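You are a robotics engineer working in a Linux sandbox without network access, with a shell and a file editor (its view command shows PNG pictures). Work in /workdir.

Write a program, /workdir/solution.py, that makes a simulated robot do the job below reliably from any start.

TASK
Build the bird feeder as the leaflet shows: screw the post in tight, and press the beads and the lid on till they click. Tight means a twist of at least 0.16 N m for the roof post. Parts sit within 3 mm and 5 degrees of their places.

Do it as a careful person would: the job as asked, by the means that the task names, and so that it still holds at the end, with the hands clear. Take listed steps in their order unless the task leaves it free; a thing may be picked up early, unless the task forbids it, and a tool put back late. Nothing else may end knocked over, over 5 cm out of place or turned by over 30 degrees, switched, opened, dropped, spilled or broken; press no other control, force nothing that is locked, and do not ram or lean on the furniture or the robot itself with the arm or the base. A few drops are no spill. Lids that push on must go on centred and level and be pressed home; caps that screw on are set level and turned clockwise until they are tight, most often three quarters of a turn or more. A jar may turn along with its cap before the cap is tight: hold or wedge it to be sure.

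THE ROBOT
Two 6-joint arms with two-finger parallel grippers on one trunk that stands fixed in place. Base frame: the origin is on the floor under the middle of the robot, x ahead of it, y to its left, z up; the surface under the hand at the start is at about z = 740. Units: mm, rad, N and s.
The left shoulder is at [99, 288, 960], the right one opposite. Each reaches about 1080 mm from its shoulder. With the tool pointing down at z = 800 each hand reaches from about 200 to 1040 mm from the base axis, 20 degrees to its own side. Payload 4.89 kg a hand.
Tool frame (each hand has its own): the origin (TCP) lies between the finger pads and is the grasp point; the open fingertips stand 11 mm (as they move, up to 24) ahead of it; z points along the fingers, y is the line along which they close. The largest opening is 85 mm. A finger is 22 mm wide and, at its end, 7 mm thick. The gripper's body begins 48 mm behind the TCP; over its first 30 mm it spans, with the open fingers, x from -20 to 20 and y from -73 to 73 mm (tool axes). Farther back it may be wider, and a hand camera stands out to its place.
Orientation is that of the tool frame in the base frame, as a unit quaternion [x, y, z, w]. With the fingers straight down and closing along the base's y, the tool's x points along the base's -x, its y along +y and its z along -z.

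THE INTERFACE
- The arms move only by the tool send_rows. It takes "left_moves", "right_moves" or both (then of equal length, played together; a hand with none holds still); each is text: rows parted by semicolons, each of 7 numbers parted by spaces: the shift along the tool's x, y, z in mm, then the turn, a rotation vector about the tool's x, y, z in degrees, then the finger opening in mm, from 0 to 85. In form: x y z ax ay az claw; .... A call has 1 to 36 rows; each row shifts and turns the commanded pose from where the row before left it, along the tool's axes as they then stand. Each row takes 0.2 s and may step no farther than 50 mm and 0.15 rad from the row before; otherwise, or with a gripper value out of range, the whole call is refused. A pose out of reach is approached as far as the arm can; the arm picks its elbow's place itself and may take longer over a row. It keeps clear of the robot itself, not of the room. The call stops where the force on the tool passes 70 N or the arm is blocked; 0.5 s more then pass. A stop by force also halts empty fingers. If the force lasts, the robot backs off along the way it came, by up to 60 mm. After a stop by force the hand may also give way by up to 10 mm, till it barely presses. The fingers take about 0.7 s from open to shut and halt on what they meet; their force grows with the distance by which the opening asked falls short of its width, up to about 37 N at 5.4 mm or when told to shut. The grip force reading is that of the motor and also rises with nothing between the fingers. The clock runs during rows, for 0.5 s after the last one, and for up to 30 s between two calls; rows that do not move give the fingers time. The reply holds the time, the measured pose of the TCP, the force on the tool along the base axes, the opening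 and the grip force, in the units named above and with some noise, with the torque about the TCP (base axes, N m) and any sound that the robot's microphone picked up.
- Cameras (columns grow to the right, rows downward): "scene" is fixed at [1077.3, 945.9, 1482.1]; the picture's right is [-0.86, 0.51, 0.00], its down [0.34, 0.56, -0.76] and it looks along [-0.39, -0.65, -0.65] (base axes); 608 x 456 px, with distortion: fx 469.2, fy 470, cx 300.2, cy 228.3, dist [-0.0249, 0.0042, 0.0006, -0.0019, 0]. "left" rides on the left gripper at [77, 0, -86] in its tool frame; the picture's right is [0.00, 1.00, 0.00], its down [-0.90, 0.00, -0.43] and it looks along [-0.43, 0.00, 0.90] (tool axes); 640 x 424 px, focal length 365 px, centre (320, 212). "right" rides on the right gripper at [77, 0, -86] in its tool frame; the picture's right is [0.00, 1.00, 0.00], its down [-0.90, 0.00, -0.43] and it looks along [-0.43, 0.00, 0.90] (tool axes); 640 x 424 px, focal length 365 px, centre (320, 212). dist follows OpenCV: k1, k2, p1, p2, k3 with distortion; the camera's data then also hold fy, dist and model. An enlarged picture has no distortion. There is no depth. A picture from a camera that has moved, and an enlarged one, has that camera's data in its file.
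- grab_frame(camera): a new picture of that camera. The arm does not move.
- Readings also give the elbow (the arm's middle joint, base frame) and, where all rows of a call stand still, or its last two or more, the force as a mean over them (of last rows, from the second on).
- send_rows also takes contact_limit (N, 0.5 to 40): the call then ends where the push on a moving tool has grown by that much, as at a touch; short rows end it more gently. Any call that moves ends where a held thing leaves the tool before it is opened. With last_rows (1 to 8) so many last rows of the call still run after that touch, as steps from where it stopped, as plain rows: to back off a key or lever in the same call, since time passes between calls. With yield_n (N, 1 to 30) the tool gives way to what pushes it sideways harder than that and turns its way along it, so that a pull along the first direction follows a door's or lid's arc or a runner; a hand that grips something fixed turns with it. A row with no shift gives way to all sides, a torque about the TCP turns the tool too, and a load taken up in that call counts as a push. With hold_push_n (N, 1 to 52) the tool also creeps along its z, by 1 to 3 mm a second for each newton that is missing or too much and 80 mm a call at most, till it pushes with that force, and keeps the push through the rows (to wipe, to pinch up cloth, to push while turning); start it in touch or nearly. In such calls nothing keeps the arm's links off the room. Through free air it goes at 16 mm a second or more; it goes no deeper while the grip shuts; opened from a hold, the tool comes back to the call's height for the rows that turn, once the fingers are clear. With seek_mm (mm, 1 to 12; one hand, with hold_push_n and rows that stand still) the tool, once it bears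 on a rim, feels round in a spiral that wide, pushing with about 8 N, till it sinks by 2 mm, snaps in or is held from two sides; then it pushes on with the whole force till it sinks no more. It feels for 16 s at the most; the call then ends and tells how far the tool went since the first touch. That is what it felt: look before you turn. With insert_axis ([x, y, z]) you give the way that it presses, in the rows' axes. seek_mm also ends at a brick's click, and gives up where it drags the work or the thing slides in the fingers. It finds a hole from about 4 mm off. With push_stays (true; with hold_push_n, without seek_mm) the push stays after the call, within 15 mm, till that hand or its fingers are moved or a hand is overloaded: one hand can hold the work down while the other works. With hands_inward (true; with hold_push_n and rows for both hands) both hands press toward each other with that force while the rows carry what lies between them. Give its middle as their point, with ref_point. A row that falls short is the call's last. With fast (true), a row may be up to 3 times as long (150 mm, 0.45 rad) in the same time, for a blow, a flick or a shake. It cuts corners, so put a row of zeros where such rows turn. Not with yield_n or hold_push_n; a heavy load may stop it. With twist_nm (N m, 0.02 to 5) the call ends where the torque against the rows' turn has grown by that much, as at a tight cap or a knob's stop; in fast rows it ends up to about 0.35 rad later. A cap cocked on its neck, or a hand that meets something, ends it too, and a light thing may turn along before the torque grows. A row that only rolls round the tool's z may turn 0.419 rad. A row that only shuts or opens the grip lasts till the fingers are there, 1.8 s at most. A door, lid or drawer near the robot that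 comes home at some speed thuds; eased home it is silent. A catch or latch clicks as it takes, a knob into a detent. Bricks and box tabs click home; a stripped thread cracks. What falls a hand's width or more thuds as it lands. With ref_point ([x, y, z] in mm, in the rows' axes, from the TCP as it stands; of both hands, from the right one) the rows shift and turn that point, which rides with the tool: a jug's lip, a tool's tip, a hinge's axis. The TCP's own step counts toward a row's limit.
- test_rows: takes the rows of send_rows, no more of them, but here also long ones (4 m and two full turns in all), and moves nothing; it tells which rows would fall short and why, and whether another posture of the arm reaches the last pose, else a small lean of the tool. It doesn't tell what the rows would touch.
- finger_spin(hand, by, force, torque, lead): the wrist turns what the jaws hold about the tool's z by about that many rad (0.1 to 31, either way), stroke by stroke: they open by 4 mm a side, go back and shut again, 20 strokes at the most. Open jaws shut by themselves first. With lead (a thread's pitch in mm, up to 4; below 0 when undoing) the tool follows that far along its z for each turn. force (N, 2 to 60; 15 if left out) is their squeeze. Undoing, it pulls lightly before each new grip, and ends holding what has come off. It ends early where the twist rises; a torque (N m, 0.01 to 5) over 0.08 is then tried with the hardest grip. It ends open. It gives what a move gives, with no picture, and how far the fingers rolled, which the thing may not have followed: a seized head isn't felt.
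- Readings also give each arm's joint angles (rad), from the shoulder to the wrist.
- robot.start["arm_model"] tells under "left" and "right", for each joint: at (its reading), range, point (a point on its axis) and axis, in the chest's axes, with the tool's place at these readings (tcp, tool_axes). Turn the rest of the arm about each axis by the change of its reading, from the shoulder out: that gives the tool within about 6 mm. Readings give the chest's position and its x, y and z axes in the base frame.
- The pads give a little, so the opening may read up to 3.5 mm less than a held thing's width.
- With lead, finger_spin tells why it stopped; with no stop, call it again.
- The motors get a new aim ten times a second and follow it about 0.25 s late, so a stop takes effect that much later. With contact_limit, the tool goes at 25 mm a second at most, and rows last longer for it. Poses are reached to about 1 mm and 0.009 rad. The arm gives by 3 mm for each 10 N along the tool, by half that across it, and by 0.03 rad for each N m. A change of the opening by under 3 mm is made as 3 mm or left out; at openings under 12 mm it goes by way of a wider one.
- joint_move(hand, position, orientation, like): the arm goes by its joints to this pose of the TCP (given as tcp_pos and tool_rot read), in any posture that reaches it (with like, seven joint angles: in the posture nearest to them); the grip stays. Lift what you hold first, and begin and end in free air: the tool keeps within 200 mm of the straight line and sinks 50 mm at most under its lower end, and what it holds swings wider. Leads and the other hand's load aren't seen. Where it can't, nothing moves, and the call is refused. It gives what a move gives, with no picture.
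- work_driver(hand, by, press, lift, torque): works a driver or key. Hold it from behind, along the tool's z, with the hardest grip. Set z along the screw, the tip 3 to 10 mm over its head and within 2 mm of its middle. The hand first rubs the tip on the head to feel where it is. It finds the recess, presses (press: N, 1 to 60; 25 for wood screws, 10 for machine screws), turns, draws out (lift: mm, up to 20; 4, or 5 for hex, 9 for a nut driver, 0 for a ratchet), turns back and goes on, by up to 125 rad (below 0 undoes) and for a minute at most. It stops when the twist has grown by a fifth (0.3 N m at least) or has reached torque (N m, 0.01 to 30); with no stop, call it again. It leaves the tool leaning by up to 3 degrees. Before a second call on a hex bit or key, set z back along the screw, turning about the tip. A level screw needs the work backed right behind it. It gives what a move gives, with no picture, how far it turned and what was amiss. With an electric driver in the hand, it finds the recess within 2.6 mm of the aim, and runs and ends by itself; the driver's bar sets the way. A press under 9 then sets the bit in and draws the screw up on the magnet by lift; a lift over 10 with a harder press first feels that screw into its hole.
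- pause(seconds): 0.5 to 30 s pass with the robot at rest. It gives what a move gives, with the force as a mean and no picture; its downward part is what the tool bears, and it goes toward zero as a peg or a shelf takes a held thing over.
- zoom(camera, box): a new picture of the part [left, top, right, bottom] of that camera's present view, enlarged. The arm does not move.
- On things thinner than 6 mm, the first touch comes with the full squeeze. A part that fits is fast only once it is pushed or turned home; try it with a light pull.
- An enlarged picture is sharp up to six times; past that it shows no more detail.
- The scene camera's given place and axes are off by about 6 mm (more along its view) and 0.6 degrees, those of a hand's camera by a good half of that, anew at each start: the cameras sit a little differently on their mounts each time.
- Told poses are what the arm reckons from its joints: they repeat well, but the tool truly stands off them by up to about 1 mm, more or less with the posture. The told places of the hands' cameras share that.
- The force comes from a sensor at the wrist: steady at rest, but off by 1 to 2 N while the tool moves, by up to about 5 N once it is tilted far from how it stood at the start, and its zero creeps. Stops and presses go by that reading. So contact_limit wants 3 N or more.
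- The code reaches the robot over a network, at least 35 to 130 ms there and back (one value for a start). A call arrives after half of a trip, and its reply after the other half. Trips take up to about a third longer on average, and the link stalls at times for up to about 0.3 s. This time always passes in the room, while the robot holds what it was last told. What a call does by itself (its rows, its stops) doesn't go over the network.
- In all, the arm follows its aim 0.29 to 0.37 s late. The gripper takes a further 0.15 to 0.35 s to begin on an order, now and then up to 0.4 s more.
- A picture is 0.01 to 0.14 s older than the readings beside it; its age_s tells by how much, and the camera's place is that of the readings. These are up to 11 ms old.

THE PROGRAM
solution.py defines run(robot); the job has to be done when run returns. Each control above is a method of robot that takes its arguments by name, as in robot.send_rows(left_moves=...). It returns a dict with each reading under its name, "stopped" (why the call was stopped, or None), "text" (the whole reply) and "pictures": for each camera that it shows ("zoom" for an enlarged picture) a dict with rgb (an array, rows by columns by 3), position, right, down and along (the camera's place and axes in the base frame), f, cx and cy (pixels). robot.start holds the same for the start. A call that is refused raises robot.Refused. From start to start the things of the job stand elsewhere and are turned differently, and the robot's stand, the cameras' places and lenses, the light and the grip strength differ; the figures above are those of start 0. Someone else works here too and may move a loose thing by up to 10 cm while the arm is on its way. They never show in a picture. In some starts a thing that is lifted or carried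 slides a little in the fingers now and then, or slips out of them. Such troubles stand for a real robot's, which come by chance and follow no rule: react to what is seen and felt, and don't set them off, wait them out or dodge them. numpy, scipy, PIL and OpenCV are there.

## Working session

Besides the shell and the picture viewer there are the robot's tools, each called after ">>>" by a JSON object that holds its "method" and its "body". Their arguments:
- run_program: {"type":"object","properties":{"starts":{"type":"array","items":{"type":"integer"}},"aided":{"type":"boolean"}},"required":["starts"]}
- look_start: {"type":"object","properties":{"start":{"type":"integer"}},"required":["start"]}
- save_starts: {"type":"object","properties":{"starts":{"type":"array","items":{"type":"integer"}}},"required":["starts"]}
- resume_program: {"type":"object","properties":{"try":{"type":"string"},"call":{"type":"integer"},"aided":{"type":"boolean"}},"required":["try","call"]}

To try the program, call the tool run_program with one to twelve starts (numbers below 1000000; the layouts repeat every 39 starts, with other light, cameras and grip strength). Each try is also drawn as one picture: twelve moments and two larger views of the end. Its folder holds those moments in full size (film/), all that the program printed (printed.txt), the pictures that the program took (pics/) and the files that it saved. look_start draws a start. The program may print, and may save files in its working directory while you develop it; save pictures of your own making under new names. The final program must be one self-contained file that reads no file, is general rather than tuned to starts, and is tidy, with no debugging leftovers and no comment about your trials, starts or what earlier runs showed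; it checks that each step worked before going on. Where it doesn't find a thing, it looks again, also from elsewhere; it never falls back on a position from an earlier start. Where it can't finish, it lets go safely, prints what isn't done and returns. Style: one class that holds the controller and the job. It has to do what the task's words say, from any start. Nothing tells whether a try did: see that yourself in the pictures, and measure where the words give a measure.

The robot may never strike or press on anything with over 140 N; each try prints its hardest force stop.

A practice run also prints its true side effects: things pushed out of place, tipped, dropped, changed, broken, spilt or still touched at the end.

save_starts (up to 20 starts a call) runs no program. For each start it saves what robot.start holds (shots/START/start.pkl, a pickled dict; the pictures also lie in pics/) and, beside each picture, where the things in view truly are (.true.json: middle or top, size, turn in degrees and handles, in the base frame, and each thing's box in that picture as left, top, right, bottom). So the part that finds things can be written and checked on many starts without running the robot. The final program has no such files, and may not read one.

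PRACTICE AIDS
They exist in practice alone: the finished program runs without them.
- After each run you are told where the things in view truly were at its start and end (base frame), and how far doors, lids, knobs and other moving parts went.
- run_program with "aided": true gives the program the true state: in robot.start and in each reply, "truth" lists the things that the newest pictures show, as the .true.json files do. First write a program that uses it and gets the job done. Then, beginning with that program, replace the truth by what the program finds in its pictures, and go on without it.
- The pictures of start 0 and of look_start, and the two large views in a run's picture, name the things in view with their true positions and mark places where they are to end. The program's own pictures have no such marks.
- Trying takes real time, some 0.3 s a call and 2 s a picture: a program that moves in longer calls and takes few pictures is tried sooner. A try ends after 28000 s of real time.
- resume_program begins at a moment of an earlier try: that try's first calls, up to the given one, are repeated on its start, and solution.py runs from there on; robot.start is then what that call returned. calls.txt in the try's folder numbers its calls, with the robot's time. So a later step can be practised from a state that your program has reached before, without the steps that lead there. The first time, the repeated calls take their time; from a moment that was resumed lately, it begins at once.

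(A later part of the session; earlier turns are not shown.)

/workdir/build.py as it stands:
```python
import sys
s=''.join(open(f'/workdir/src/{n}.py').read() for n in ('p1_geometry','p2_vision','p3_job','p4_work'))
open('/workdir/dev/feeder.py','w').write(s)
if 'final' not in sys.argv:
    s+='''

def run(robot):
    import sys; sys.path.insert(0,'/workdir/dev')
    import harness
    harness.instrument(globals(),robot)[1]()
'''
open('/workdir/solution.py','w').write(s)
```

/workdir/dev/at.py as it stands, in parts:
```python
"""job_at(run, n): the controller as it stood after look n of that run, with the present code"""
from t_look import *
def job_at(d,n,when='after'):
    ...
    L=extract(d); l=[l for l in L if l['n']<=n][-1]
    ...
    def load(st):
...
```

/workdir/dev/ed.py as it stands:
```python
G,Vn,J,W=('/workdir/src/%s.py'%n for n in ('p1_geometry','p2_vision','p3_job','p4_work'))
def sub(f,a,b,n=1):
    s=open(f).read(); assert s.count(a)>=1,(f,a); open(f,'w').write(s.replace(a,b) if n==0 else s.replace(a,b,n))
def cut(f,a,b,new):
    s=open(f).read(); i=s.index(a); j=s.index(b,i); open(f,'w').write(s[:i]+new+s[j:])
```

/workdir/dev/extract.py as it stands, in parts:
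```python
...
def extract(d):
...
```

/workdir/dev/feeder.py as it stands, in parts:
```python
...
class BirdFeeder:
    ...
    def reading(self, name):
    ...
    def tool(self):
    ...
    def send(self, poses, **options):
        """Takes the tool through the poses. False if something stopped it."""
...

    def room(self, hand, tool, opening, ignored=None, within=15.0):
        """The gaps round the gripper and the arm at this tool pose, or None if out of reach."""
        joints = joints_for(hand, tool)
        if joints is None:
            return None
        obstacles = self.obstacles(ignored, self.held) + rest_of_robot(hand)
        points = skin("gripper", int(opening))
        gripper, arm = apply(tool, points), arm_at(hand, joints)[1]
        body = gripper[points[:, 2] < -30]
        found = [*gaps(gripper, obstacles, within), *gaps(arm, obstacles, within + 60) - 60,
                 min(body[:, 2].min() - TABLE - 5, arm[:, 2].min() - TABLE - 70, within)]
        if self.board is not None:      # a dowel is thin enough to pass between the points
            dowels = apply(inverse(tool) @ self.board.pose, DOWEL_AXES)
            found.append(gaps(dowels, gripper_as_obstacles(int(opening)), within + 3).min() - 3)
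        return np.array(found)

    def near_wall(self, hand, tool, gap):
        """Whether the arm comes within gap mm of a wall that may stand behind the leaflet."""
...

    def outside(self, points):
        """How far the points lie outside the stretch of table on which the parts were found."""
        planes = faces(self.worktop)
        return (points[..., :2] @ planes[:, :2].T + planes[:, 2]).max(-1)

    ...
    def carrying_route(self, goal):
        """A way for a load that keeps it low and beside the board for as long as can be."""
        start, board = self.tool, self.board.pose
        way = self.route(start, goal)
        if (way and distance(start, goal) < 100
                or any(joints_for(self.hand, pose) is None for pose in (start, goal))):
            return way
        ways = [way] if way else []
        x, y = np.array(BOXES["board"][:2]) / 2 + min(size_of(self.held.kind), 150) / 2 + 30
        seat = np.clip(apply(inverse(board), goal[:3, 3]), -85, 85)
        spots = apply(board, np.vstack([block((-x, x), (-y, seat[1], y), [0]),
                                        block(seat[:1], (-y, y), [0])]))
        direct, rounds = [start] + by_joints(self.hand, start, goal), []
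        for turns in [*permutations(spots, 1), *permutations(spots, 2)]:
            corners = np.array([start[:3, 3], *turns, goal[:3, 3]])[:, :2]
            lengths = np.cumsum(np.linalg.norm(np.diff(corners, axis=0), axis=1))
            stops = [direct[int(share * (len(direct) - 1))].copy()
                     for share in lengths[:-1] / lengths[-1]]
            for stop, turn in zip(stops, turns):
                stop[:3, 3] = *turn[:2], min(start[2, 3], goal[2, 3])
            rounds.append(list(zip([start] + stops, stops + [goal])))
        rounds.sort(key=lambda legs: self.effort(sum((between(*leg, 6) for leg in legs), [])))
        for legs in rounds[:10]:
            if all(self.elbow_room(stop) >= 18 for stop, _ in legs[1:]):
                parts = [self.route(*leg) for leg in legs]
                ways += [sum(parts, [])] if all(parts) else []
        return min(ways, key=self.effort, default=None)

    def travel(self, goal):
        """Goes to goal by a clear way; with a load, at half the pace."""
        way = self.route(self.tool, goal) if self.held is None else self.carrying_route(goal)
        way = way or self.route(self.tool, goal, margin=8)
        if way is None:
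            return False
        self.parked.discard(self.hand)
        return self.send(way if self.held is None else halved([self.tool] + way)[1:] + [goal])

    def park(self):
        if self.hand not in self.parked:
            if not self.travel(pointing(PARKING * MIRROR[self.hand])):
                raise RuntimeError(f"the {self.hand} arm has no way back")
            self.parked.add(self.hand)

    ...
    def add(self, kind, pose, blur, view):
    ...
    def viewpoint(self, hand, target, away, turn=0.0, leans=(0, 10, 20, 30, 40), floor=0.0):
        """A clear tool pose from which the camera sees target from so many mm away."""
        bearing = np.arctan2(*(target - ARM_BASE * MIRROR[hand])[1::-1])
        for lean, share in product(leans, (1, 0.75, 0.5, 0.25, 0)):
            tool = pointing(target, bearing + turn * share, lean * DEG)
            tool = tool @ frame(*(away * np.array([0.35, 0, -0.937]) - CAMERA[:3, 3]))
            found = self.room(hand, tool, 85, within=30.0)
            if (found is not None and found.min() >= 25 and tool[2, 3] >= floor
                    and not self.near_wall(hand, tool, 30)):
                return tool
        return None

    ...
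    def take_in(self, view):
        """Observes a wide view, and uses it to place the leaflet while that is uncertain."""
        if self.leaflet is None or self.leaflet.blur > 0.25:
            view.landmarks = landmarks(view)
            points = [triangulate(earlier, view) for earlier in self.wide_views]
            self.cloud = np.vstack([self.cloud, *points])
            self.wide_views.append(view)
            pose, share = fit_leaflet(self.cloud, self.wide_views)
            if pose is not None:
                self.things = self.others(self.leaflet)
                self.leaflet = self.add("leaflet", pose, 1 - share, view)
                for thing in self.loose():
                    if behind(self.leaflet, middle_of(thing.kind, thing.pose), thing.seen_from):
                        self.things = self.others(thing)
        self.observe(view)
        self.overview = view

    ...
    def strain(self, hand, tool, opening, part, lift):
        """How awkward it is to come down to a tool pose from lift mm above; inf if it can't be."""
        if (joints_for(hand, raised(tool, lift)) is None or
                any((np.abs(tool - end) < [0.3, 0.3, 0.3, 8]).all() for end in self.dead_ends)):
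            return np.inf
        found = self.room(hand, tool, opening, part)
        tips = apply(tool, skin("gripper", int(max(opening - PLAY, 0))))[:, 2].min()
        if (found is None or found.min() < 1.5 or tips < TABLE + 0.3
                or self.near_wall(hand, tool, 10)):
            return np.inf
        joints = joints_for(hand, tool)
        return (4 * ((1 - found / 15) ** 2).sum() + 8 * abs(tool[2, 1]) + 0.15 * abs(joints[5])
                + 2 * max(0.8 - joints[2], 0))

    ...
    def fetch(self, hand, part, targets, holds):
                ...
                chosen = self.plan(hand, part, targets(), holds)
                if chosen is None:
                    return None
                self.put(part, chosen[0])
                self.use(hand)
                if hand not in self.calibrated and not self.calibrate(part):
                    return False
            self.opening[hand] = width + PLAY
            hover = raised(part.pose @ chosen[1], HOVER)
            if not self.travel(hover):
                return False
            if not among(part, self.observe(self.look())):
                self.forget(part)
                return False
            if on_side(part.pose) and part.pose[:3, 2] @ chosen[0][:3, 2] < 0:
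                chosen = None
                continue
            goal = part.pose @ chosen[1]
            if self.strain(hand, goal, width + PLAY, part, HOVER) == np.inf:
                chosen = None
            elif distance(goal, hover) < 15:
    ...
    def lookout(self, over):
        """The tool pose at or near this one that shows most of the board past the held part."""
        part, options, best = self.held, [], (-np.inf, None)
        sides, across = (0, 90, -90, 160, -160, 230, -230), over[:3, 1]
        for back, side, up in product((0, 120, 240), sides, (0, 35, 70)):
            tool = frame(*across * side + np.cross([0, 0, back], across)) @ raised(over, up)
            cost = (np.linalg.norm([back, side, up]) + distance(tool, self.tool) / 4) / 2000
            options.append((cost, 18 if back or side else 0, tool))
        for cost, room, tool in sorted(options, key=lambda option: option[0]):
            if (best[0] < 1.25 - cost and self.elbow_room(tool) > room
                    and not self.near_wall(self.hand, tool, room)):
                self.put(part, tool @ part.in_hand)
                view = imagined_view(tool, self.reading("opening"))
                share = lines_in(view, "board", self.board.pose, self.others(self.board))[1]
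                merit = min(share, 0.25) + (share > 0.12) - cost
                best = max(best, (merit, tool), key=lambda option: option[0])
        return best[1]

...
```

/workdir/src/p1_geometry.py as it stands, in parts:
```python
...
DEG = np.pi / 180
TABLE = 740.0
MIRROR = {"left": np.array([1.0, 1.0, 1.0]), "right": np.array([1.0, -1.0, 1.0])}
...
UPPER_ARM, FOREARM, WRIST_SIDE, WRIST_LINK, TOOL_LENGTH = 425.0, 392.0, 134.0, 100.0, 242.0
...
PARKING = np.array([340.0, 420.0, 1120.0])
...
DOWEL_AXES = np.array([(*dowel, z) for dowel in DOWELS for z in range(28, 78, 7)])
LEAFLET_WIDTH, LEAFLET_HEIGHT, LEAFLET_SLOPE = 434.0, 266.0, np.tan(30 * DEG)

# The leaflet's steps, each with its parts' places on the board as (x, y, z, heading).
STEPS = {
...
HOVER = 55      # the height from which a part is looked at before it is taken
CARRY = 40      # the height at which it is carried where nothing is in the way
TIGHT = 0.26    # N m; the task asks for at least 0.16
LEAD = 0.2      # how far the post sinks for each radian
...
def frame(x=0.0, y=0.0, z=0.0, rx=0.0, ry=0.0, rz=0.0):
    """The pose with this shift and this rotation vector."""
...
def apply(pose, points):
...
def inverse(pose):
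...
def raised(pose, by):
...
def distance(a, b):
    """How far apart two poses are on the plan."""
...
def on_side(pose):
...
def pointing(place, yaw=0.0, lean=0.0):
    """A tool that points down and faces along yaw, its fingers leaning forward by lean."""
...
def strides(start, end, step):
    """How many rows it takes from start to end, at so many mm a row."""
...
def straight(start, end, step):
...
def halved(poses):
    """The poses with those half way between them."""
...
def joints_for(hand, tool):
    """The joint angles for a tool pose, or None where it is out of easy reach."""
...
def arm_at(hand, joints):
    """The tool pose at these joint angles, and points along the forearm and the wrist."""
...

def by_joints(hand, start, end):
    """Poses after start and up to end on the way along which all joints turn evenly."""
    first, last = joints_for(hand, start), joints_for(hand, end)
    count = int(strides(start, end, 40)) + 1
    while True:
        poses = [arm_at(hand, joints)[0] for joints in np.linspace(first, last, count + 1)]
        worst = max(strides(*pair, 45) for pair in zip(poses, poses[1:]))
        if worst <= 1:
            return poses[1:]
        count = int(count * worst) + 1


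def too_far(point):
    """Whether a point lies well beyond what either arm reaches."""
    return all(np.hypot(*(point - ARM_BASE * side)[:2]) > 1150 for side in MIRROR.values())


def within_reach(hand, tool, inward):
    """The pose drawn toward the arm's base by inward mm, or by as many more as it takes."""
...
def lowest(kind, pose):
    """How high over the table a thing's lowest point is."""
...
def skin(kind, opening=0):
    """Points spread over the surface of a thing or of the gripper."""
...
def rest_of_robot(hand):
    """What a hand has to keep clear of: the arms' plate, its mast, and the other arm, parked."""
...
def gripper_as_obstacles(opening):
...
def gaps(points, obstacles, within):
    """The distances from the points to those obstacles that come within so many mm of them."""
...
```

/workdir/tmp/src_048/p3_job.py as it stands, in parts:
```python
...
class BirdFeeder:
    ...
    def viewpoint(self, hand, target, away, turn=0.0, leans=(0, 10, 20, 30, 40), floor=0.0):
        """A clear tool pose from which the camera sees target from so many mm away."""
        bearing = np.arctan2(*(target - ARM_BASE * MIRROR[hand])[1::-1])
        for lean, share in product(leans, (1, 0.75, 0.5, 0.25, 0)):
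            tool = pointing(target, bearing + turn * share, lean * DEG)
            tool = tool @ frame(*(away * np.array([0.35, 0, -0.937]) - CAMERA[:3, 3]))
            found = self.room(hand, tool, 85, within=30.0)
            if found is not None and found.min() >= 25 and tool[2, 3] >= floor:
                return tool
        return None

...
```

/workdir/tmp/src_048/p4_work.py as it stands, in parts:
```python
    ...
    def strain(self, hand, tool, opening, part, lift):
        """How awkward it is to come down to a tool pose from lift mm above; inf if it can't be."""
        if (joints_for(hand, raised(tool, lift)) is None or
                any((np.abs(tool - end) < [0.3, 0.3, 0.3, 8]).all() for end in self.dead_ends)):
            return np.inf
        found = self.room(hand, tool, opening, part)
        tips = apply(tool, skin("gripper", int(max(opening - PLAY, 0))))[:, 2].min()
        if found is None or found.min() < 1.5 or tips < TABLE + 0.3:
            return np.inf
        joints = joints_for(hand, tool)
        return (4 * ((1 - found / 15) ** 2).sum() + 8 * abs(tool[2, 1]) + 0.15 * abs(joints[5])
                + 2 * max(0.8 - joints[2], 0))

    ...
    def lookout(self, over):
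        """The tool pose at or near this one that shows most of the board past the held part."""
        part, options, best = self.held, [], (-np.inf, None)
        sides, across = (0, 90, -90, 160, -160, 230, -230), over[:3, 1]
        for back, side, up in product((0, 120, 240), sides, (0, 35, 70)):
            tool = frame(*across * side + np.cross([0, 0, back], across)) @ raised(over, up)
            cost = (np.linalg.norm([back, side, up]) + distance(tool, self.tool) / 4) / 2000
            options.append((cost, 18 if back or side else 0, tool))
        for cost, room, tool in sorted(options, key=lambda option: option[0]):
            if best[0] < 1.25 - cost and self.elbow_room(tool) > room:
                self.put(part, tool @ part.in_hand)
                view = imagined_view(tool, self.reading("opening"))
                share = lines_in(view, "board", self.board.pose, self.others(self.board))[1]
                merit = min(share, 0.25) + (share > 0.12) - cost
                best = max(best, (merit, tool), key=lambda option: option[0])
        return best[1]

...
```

```bash
cd /workdir; python3 - <<'E'
import sys; sys.path.insert(0,'dev')
from ed import *
cut(G,'def by_joints(hand, start, end):','def too_far(point):','''def by_joints(hand, start, end, square=False):
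    """Poses after start and up to end on the way along which all joints turn evenly. With square,
    the hand rolls only while the wrist stands square, so that the camera passes the forearm."""
    first, last = joints_for(hand, start), joints_for(hand, end)
    count = int(strides(start, end, 40)) + 1
    while True:
        way, shares = np.linspace(first, last, count + 1), np.linspace(0, 4, count + 1)
        if square:
            way[:, 4] = np.interp(shares, (0, 1, 3, 4), (first[4], np.pi / 2, np.pi / 2, last[4]))
            way[:, 5] = np.interp(shares, (1, 3), (first[5], last[5]))
        poses = [arm_at(hand, joints)[0] for joints in way]
        worst = max(strides(*pair, 45) for pair in zip(poses, poses[1:]))
        if worst <= 1:
            return poses[1:]
        count = int(count * worst) + 1


@lru_cache(None)
def parked_arm(hand):
    return arm_at(hand, joints_for(hand, pointing(PARKING * MIRROR[hand])))[1]


''')
sub(G,'''LEAFLET_WIDTH, LEAFLET_HEIGHT, LEAFLET_SLOPE = 434.0, 266.0, np.tan(30 * DEG)
''','''LEAFLET_WIDTH, LEAFLET_HEIGHT, LEAFLET_SLOPE = 434.0, 266.0, np.tan(30 * DEG)
WALL = 150      # how far past the leaflet's foot the arm may go: a wall may stand behind it
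''')
cut(J,'    def room(self, hand, tool','    def outside(self, points):','''    def wall_gap(self, hand, arm):
        """How far points along the arm stay from the wall. There is none where it is parked."""
        if self.leaflet is None:
            return np.inf
        depth, parked = (apply(inverse(self.leaflet.pose), points)[:, 0].max()
                         for points in (arm, parked_arm(hand)))
        return max(WALL, parked + 20) - depth

    def room(self, hand, tool, opening, ignored=None, within=15.0):
        """The gaps round the gripper and the arm at this tool pose, that to the wall first.
        None if it is out of reach."""
        joints = joints_for(hand, tool)
        if joints is None:
            return None
        obstacles = self.obstacles(ignored, self.held) + rest_of_robot(hand)
        points = skin("gripper", int(opening))
        gripper, arm = apply(tool, points), arm_at(hand, joints)[1]
        body = gripper[points[:, 2] < -30]
        found = [min(self.wall_gap(hand, arm), within),
                 *gaps(gripper, obstacles, within), *gaps(arm, obstacles, within + 60) - 60,
                 min(body[:, 2].min() - TABLE - 5, arm[:, 2].min() - TABLE - 70, within)]
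        if self.board is not None:      # a dowel is thin enough to pass between the points
            dowels = apply(inverse(tool) @ self.board.pose, DOWEL_AXES)
            found.append(gaps(dowels, gripper_as_obstacles(int(opening)), within + 3).min() - 3)
        return np.array(found)

    def elbow_room(self, tool):
        """The least gap round the arm and what it holds. The wall is only guessed, so it never
        bars a tight way."""
        found = self.room(self.hand, tool, self.reading("opening"), within=25.0)
        if found is None:
            return -np.inf
        found[0] = max(found[0], TIGHT_WAY)
        if self.held is None:
            return min(found.min(), tool[2, 3] - TABLE - 25)
        load = apply(tool @ self.held.in_hand, skin(self.held.kind))
        obstacles = self.obstacles(self.held) + rest_of_robot(self.hand)
        return min(*found, *gaps(load, obstacles, 25.0), load[:, 2].min() - TABLE)

    def route(self, start, goal, margin=WIDE_WAY):
        """A clear way to goal: up, across by the joints, and down. None if there is none.
        A part that lies on its side rises only as it is turned up."""
        spare = np.clip(min(self.elbow_room(start), self.elbow_room(goal)) - 2, -5, 10)
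        lying = self.held is not None and on_side(start @ self.held.in_hand)
        top = 0 if lying else max(start[2, 3], goal[2, 3])
        lifts = 0, 20, 50, 70, 90, 120, 150, 220, 300
        for square, lift, inward in product((False, True), lifts, (0, 120)):
            ends = [within_reach(self.hand, raised(pose, max(top - pose[2, 3], 0) + lift), inward)
                    for pose in (start, goal)]
            if ends[0] is None or ends[1] is None:
                continue
            across = by_joints(self.hand, *ends, square) + ends[1:]
            up, down = straight(start, ends[0], 40), straight(ends[1], goal, 40)
            way = up + up[-1:] + across + down + [goal]
            poses = halved(way)
            away = (min(distance(pose, start), distance(pose, goal)) for pose in poses)
            if all(self.elbow_room(pose) >= min(spare + far / 3, margin)
                   for pose, far in zip(poses, away) if far > 1):
                return way
        return None

''')
sub(J,'''            if (found is not None and found.min() >= 25 and tool[2, 3] >= floor
                    and not self.near_wall(hand, tool, 30)):
''','''            if found is not None and found.min() >= 25 and tool[2, 3] >= floor:
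''')
sub(W,'''        if (found is None or found.min() < 1.5 or tips < TABLE + 0.3
                or self.near_wall(hand, tool, 10)):
''','''        if found is None or found.min() < 1.5 or tips < TABLE + 0.3:
''')
sub(W,'''            if (best[0] < 1.25 - cost and self.elbow_room(tool) > room
                    and not self.near_wall(self.hand, tool, room)):
''','''            if best[0] < 1.25 - cost and self.elbow_room(tool) > room:
''')
sub(J,'margin=8)','TIGHT_WAY)')
sub(J,'self.elbow_room(stop) >= 18','self.elbow_room(stop) >= WIDE_WAY')
sub(W,'options.append((cost, 18 if back','options.append((cost, WIDE_WAY if back')
sub(G,'''TIGHT = 0.26 ''','''WIDE_WAY, TIGHT_WAY = 18, 8     # the gaps to keep on the move, as a rule and at the least
TIGHT = 0.26 ''')
sub(G,'TIGHT_WAY','NARROW_WAY',0); sub(J,'TIGHT_WAY','NARROW_WAY',0); sub(J,'bars a tight way','bars a narrow way')
sub(J,'''                self.leaflet = self.add("leaflet", pose, 1 - share, view)
''','''                self.leaflet = self.add("leaflet", pose, 1 - share, view)
                self.last_missed = self.last_missed if self.dropped else None
''')
sub(W,'''            hover = raised(part.pose @ chosen[1], HOVER)
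            if not self.travel(hover):
                return False
''','''            hover = raised(part.pose @ chosen[1], HOVER)
            if not self.travel(hover):
                self.dead_ends.append(part.pose @ chosen[1])
                return False
''')
E
awk 'length>100{print FILENAME": "FNR}' src/*.py; grep -n "self.room(" src/*.py; python3 build.py; cd dev; cat >> t_154.py <<'E'
import time; t=time.time(); w=j.route(s,hover); print(len(w),time.time()-t,[round(q[2,3]) for q in w])
j=job_at('050_start76',11); j.hand='right'; s=j.tool
st,calls=pickle.load(open('/workdir/runs/050_start76/calls.pkl','rb'))
for n in (10,12,13):
    r=calls[n-1][2]; t=frame(*r['right_tcp_pos'],*Rotation.from_quat(r['right_tool_rot']).as_rotvec())
    print(n,j.wall_gap('right',arm_at('right',joints_for('right',t))[1]),apply(inverse(j.leaflet.pose),np.array(r['right_elbow'])).round())
g=j.viewpoint('right',np.array([1032.44,-214.19,740]),480,0,(10,20,30),890); print(g[:3,3],j.elbow_room(s),j.elbow_room(g))
w=j.route(s,g); print(w and [(round(q[2,3]),round(j.wall_gap('right',arm_at('right',joints_for('right',q))[1]))) for q in w])
E
python3 t_154.py | tail -6
```

```text
src/p3_job.py:119:        found = self.room(self.hand, tool, self.reading("opening"), within=25.0)
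src/p3_job.py:351:            found = self.room(hand, tool, 85, within=30.0)
src/p4_work.py:9:        found = self.room(hand, tool, opening, part)
src/p4_work.py:454:            found = self.room(self.hand, pose, 40)
58 1.0897936820983887 [859, 859, 857, 854, 852, 849, 847, 845, 843, 841, 839, 837, 835, 833, 832, 830, 829, 827, 826, 824, 822, 821, 819, 818, 816, 815, 813, 812, 810, 809, 807, 806, 804, 803, 801, 799, 798, 796, 795, 793, 792, 790, 790, 790, 791, 794, 797, 802, 808, 814, 821, 830, 839, 849, 859, 859, 820, 820]
10 37.38339972788418 [-178. -781.  525.]
12 -19.89373067698631 [ -75. -738.  599.]
13 -14.553275172944325 [ -62. -739.  603.]
[ 882.96720817 -245.8248518  1082.43168407] 25.0 25.0
None
```

```bash
cd /workdir; python3 - <<'E'
import sys; sys.path.insert(0,'dev')
from ed import *
cut(J,'    def travel(self, goal):','    def park(self):','''    def free_route(self, goal):
        """A way for the empty hand: the direct one, else by the place where it parks."""
        way, parking = self.route(self.tool, goal), pointing(PARKING * MIRROR[self.hand])
        if way or joints_for(self.hand, goal) is None:
            return way
        legs = self.route(self.tool, parking), self.route(parking, goal)
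        return sum(legs, []) if all(legs) else None

    def travel(self, goal):
        """Goes to goal by a clear way; with a load, at half the pace."""
        way = self.free_route(goal) if self.held is None else self.carrying_route(goal)
        way = way or self.route(self.tool, goal, NARROW_WAY)
        if way is None:
            return False
        self.parked.discard(self.hand)
        return self.send(way if self.held is None else halved([self.tool] + way)[1:] + [goal])

''')
E
python3 build.py; cd dev; cat >> t_154.py <<'E'
w=j.free_route(g); print(w and [(round(q[2,3]),round(j.wall_gap('right',arm_at('right',joints_for('right',q))[1]))) for q in w])
print(j.route(s,pointing(PARKING*MIRROR['right'])) is None)
E
python3 t_154.py | tail -2
```

```text
[(1046, 37), (1083, 37), (1120, 37), (1120, 37), (1116, 34), (1115, 31), (1114, 30), (1116, 30), (1120, 32), (1120, 32), (1120, 32), (1120, 32), (1158, 32), (1195, 32), (1232, 32), (1270, 32), (1308, 32), (1345, 32), (1382, 32), (1420, 32), (1420, 32), (1428, 25), (1435, 21), (1439, 20), (1441, 23), (1441, 28), (1439, 37), (1435, 49), (1428, 65), (1420, 84), (1420, 84), (1389, 87), (1359, 91), (1328, 95), (1297, 99), (1267, 103), (1236, 106), (1205, 109), (1174, 112), (1144, 115), (1113, 118), (1082, 121), (1082, 121)]
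False
```

```bash
cd /workdir; python3 - <<'E'
import sys; sys.path.insert(0,'dev')
from ed import *
sub(J,'found[0] = max(found[0], NARROW_WAY)','found[0] = max(found[0] + 10, NARROW_WAY)')
sub(J,'''The wall is only guessed, so it never
        bars a narrow way."""''','''The wall is only a guess, so it
        needs less of a gap and never bars a narrow way."""''')
E
python3 build.py; cd dev; cat > t_wall3.py <<'E'
from at import *
import sys
for d in sys.argv[1:]:
    L=extract(d); out=[]
    P={h:pointing(PARKING*MIRROR[h]) for h in MIRROR}
    n0=[l['n'] for l in L if l['by']=='calibrate'][0]
    j=job_at(d,n0); j.held=None
    j.things=[j.leaflet,j.board]
    for h in MIRROR:
        j.hand=h; j.now[h+'_opening']=85
        poses=[l['tool'] for l in L if l['hand']==h and l['by'] in('overlook','calibrate','examine','fetch')]
        pairs=list(zip(poses,poses[1:]))+[(P[h],p) for p in poses[::4]]
        for a,b in pairs:
            if joints_for(h,a) is None or joints_for(h,b) is None: continue
            w=j.route(a,b)
            if w is None:
                w=j.route(a,b,8); out.append(('narrow',h[0],w and round(min(j.wall_gap(h,arm_at(h,joints_for(h,q))[1]) for q in w)),[round(j.wall_gap(h,arm_at(h,joints_for(h,q))[1])) for q in (a,b)]))
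            else:
                up=max(q[2,3] for q in w)-max(a[2,3],b[2,3])
                if up>100: out.append((h[0],round(up)))
    print(d,out)
E
python3 t_wall3.py 050_start106 050_start115 050_start154 050_start76 048_start67 038_start59
```

```text
050_start106 [('l', 106), ('l', 118), ('narrow', 'r', 7, [20, 50]), ('narrow', 'r', -15, [20, 147]), ('r', 325), ('r', 212), ('narrow', 'r', -29, [20, 77])]
050_start115 [('r', 113), ('r', 320), ('r', 265), ('r', 325), ('r', 150)]
050_start154 [('r', 262), ('r', 320), ('r', 267), ('r', 118), ('r', 105), ('r', 105), ('r', 103), ('r', 106), ('r', 102), ('r', 105)]
050_start76 [('r', 324), ('r', 118), ('r', 100), ('r', 148), ('r', 103)]
048_start67 [('l', 113), ('l', 120), ('narrow', 'r', -19, [113, -19]), ('narrow', 'r', -23, [-19, 192]), ('narrow', 'r', -19, [20, -19]), ('r', 317), ('r', 262), ('r', 323), ('r', 321), ('r', 196)]
038_start59 [('l', 111)]
```

```bash
cd /workdir; python3 - <<'E'
import sys; sys.path.insert(0,'dev')
from ed import *
cut(G,'def by_joints(hand, start, end, square=False):','@lru_cache(None)\ndef parked_arm','''def by_joints(hand, start, end, square=False):
    """Poses after start and up to end on the way along which the joints turn evenly, except that
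    the arm swings round more where it is drawn in. With square, the hand rolls only while the
    wrist stands square, so that the camera passes the forearm."""
    ends = np.array([joints_for(hand, start), joints_for(hand, end)])
    reaches = UPPER_ARM * np.sin(ends[:, 1]) + FOREARM * np.sin(ends[:, 1] + ends[:, 2])
    reaches, count = np.maximum(reaches, 150), int(strides(start, end, 40)) + 1
    while True:
        way, shares = np.linspace(*ends, count + 1), np.linspace(0, 1, count + 1)
        weights = np.column_stack([1 - shares, shares]) * reaches
        way[:, 0] = weights @ ends[:, 0] / weights.sum(1)
        if square:
            swings = ends[0, 4], np.pi / 2, np.pi / 2, ends[1, 4]
            way[:, 4] = np.interp(shares, (0, 0.25, 0.75, 1), swings)
            way[:, 5] = np.interp(shares, (0.25, 0.75), ends[:, 5])
        poses = [arm_at(hand, joints)[0] for joints in way]
        worst = max(strides(*pair, 45) for pair in zip(poses, poses[1:]))
        if worst <= 1:
            return poses[1:]
        count = int(count * worst) + 1


''')
E
python3 build.py; cd dev; python3 t_wall3.py 050_start106 050_start115 050_start154 050_start76 048_start67 038_start59;  python3 t_154.py | tail -7 | cut -c1-400
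```

```text
050_start106 [('l', 106), ('l', 118), ('r', 109), ('r', 122), ('r', 112), ('r', 106)]
050_start115 [('r', 113), ('r', 110), ('r', 109)]
050_start154 [('r', 112), ('r', 109), ('r', 105), ('r', 105), ('r', 103), ('r', 106), ('r', 102), ('r', 105)]
050_start76 [('r', 118), ('r', 100), ('r', 103), ('r', 103)]
048_start67 [('l', 113), ('l', 120), ('narrow', 'r', -19, [113, -19]), ('narrow', 'r', -19, [-19, 192]), ('narrow', 'r', -19, [20, -19]), ('r', 121), ('r', 108)]
038_start59 [('l', 111)]
10 37.38339972788418 [-178. -781.  525.]
12 -19.89373067698631 [ -75. -738.  599.]
13 -14.553275172944325 [ -62. -739.  603.]
[ 882.96720817 -245.8248518  1082.43168407] 25.0 25.0
[(1046, 37), (1082, 37), (1082, 37), (1101, 34), (1119, 31), (1135, 31), (1149, 31), (1162, 32), (1173, 34), (1183, 36), (1191, 39), (1197, 43), (1202, 47), (1205, 51), (1206, 56), (1205, 61), (1202, 67), (1198, 73), (1191, 79), (1183, 85), (1174, 91), (1162, 97), (1149, 103), (1135, 107), (1119, 112), (1101, 117), (1082, 121), (1082, 121), (1082, 121), (1082, 121)]
[(1046, 37), (1082, 37), (1082, 37), (1101, 34), (1119, 31), (1135, 31), (1149, 31), (1162, 32), (1173, 34), (1183, 36), (1191, 39), (1197, 43), (1202, 47), (1205, 51), (1206, 56), (1205, 61), (1202, 67), (1198, 73), (1191, 79), (1183, 85), (1174, 91), (1162, 97), (1149, 103), (1135, 107), (1119, 112), (1101, 117), (1082, 121), (1082, 121), (1082, 121), (1082, 121)]
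False
```

```bash
cd /workdir; python3 - <<'E'
import sys; sys.path.insert(0,'dev')
from ed import *
cut(J,'    def free_route(self, goal):','    def travel(self, goal):','')
sub(J,'self.free_route(goal)','self.route(self.tool, goal)')
sub(G,'''    """Poses after start and up to end on the way along which the joints turn evenly, except that
    the arm swings round more where it is drawn in. With square, the hand rolls only while the
    wrist stands square, so that the camera passes the forearm."""''','''    """Poses after start and up to end on the way along which the joints turn about evenly, but
    the arm bulges neither up nor sideways. With square, the hand rolls only while the wrist
    stands square, so that the camera passes the forearm."""''')
sub(G,'''        poses = [arm_at(hand, joints)[0] for joints in way]
''','''        poses = np.array([arm_at(hand, joints)[0] for joints in way])
        poses[:, 2, 3] = np.linspace(start[2, 3], end[2, 3], count + 1)
''')
sub(G,'            return poses[1:]\n        count','            return list(poses[1:])\n        count')
E
python3 build.py; cd dev; cat > t_routes.py <<'E'
"""old against new routes on logged carries"""
from at import *
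import sys,importlib.util,time
src=''.join(open(f'/workdir/tmp/src_048/{n}.py').read() for n in ('p1_geometry','p2_vision','p3_job','p4_work'))
O={}; exec(src,O)
R=[]
for d in sys.argv[1:]:
    L=extract(d); st,calls=pickle.load(open(f'/workdir/runs/{d}/calls.pkl','rb'))
    for a,b in zip(L,L[1:]):
        if a['by']!='fetch' or b['by']!='measure_hold': continue
        j=job_at(d,b['n'],'before'); h=j.hand
        if j.held is None: continue
        r=calls[a['n']+2][2]
        if h+'_tcp_pos' not in r: continue
        j.now.update(r); goal=b['tool']
        o=O['BirdFeeder'].__new__(O['BirdFeeder']); o.__dict__.update(j.__dict__)
        res=[]
        for x in (o,j):
            t=time.process_time(); w=x.carrying_route(goal)
            if w is None: res+=[np.nan]*4; continue
            P=np.array([q[:3,3] for q in [j.tool]+w]); hs=np.array([lowest(j.held.kind,q@j.held.in_hand) for q in [j.tool]+w]); ds=np.linalg.norm(np.diff(P,axis=0),axis=1)
            res+=[ds.sum(),ds@hs[1:]/ds.sum(),hs.max(),time.process_time()-t]
        R.append(res)
        if np.isnan(res).any() or res[6]>res[2]+40: print(d,b['n'],j.held.kind,np.round(res))
R=np.array(R); print(len(R),np.nanmean(R,0).round(1))
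E
time python3 t_routes.py 050_start248 050_start96 050_start106 050_start72 050_start99 048_start66
```

```text
050_start96 258 long rail [519.  81. 115.   1. 489. 154. 178.   1.]
103 [424.   83.8 120.3   0.5 401.1  83.5 114.2   0.6]
real	2m12.216s
user	2m3.708s
sys	0m3.296s
```

```bash
cd /workdir; awk 'length>100{print FILENAME": "FNR}' src/*.py; cp -r src tmp/src_051; python3 build.py
```

```text
(no output)
```

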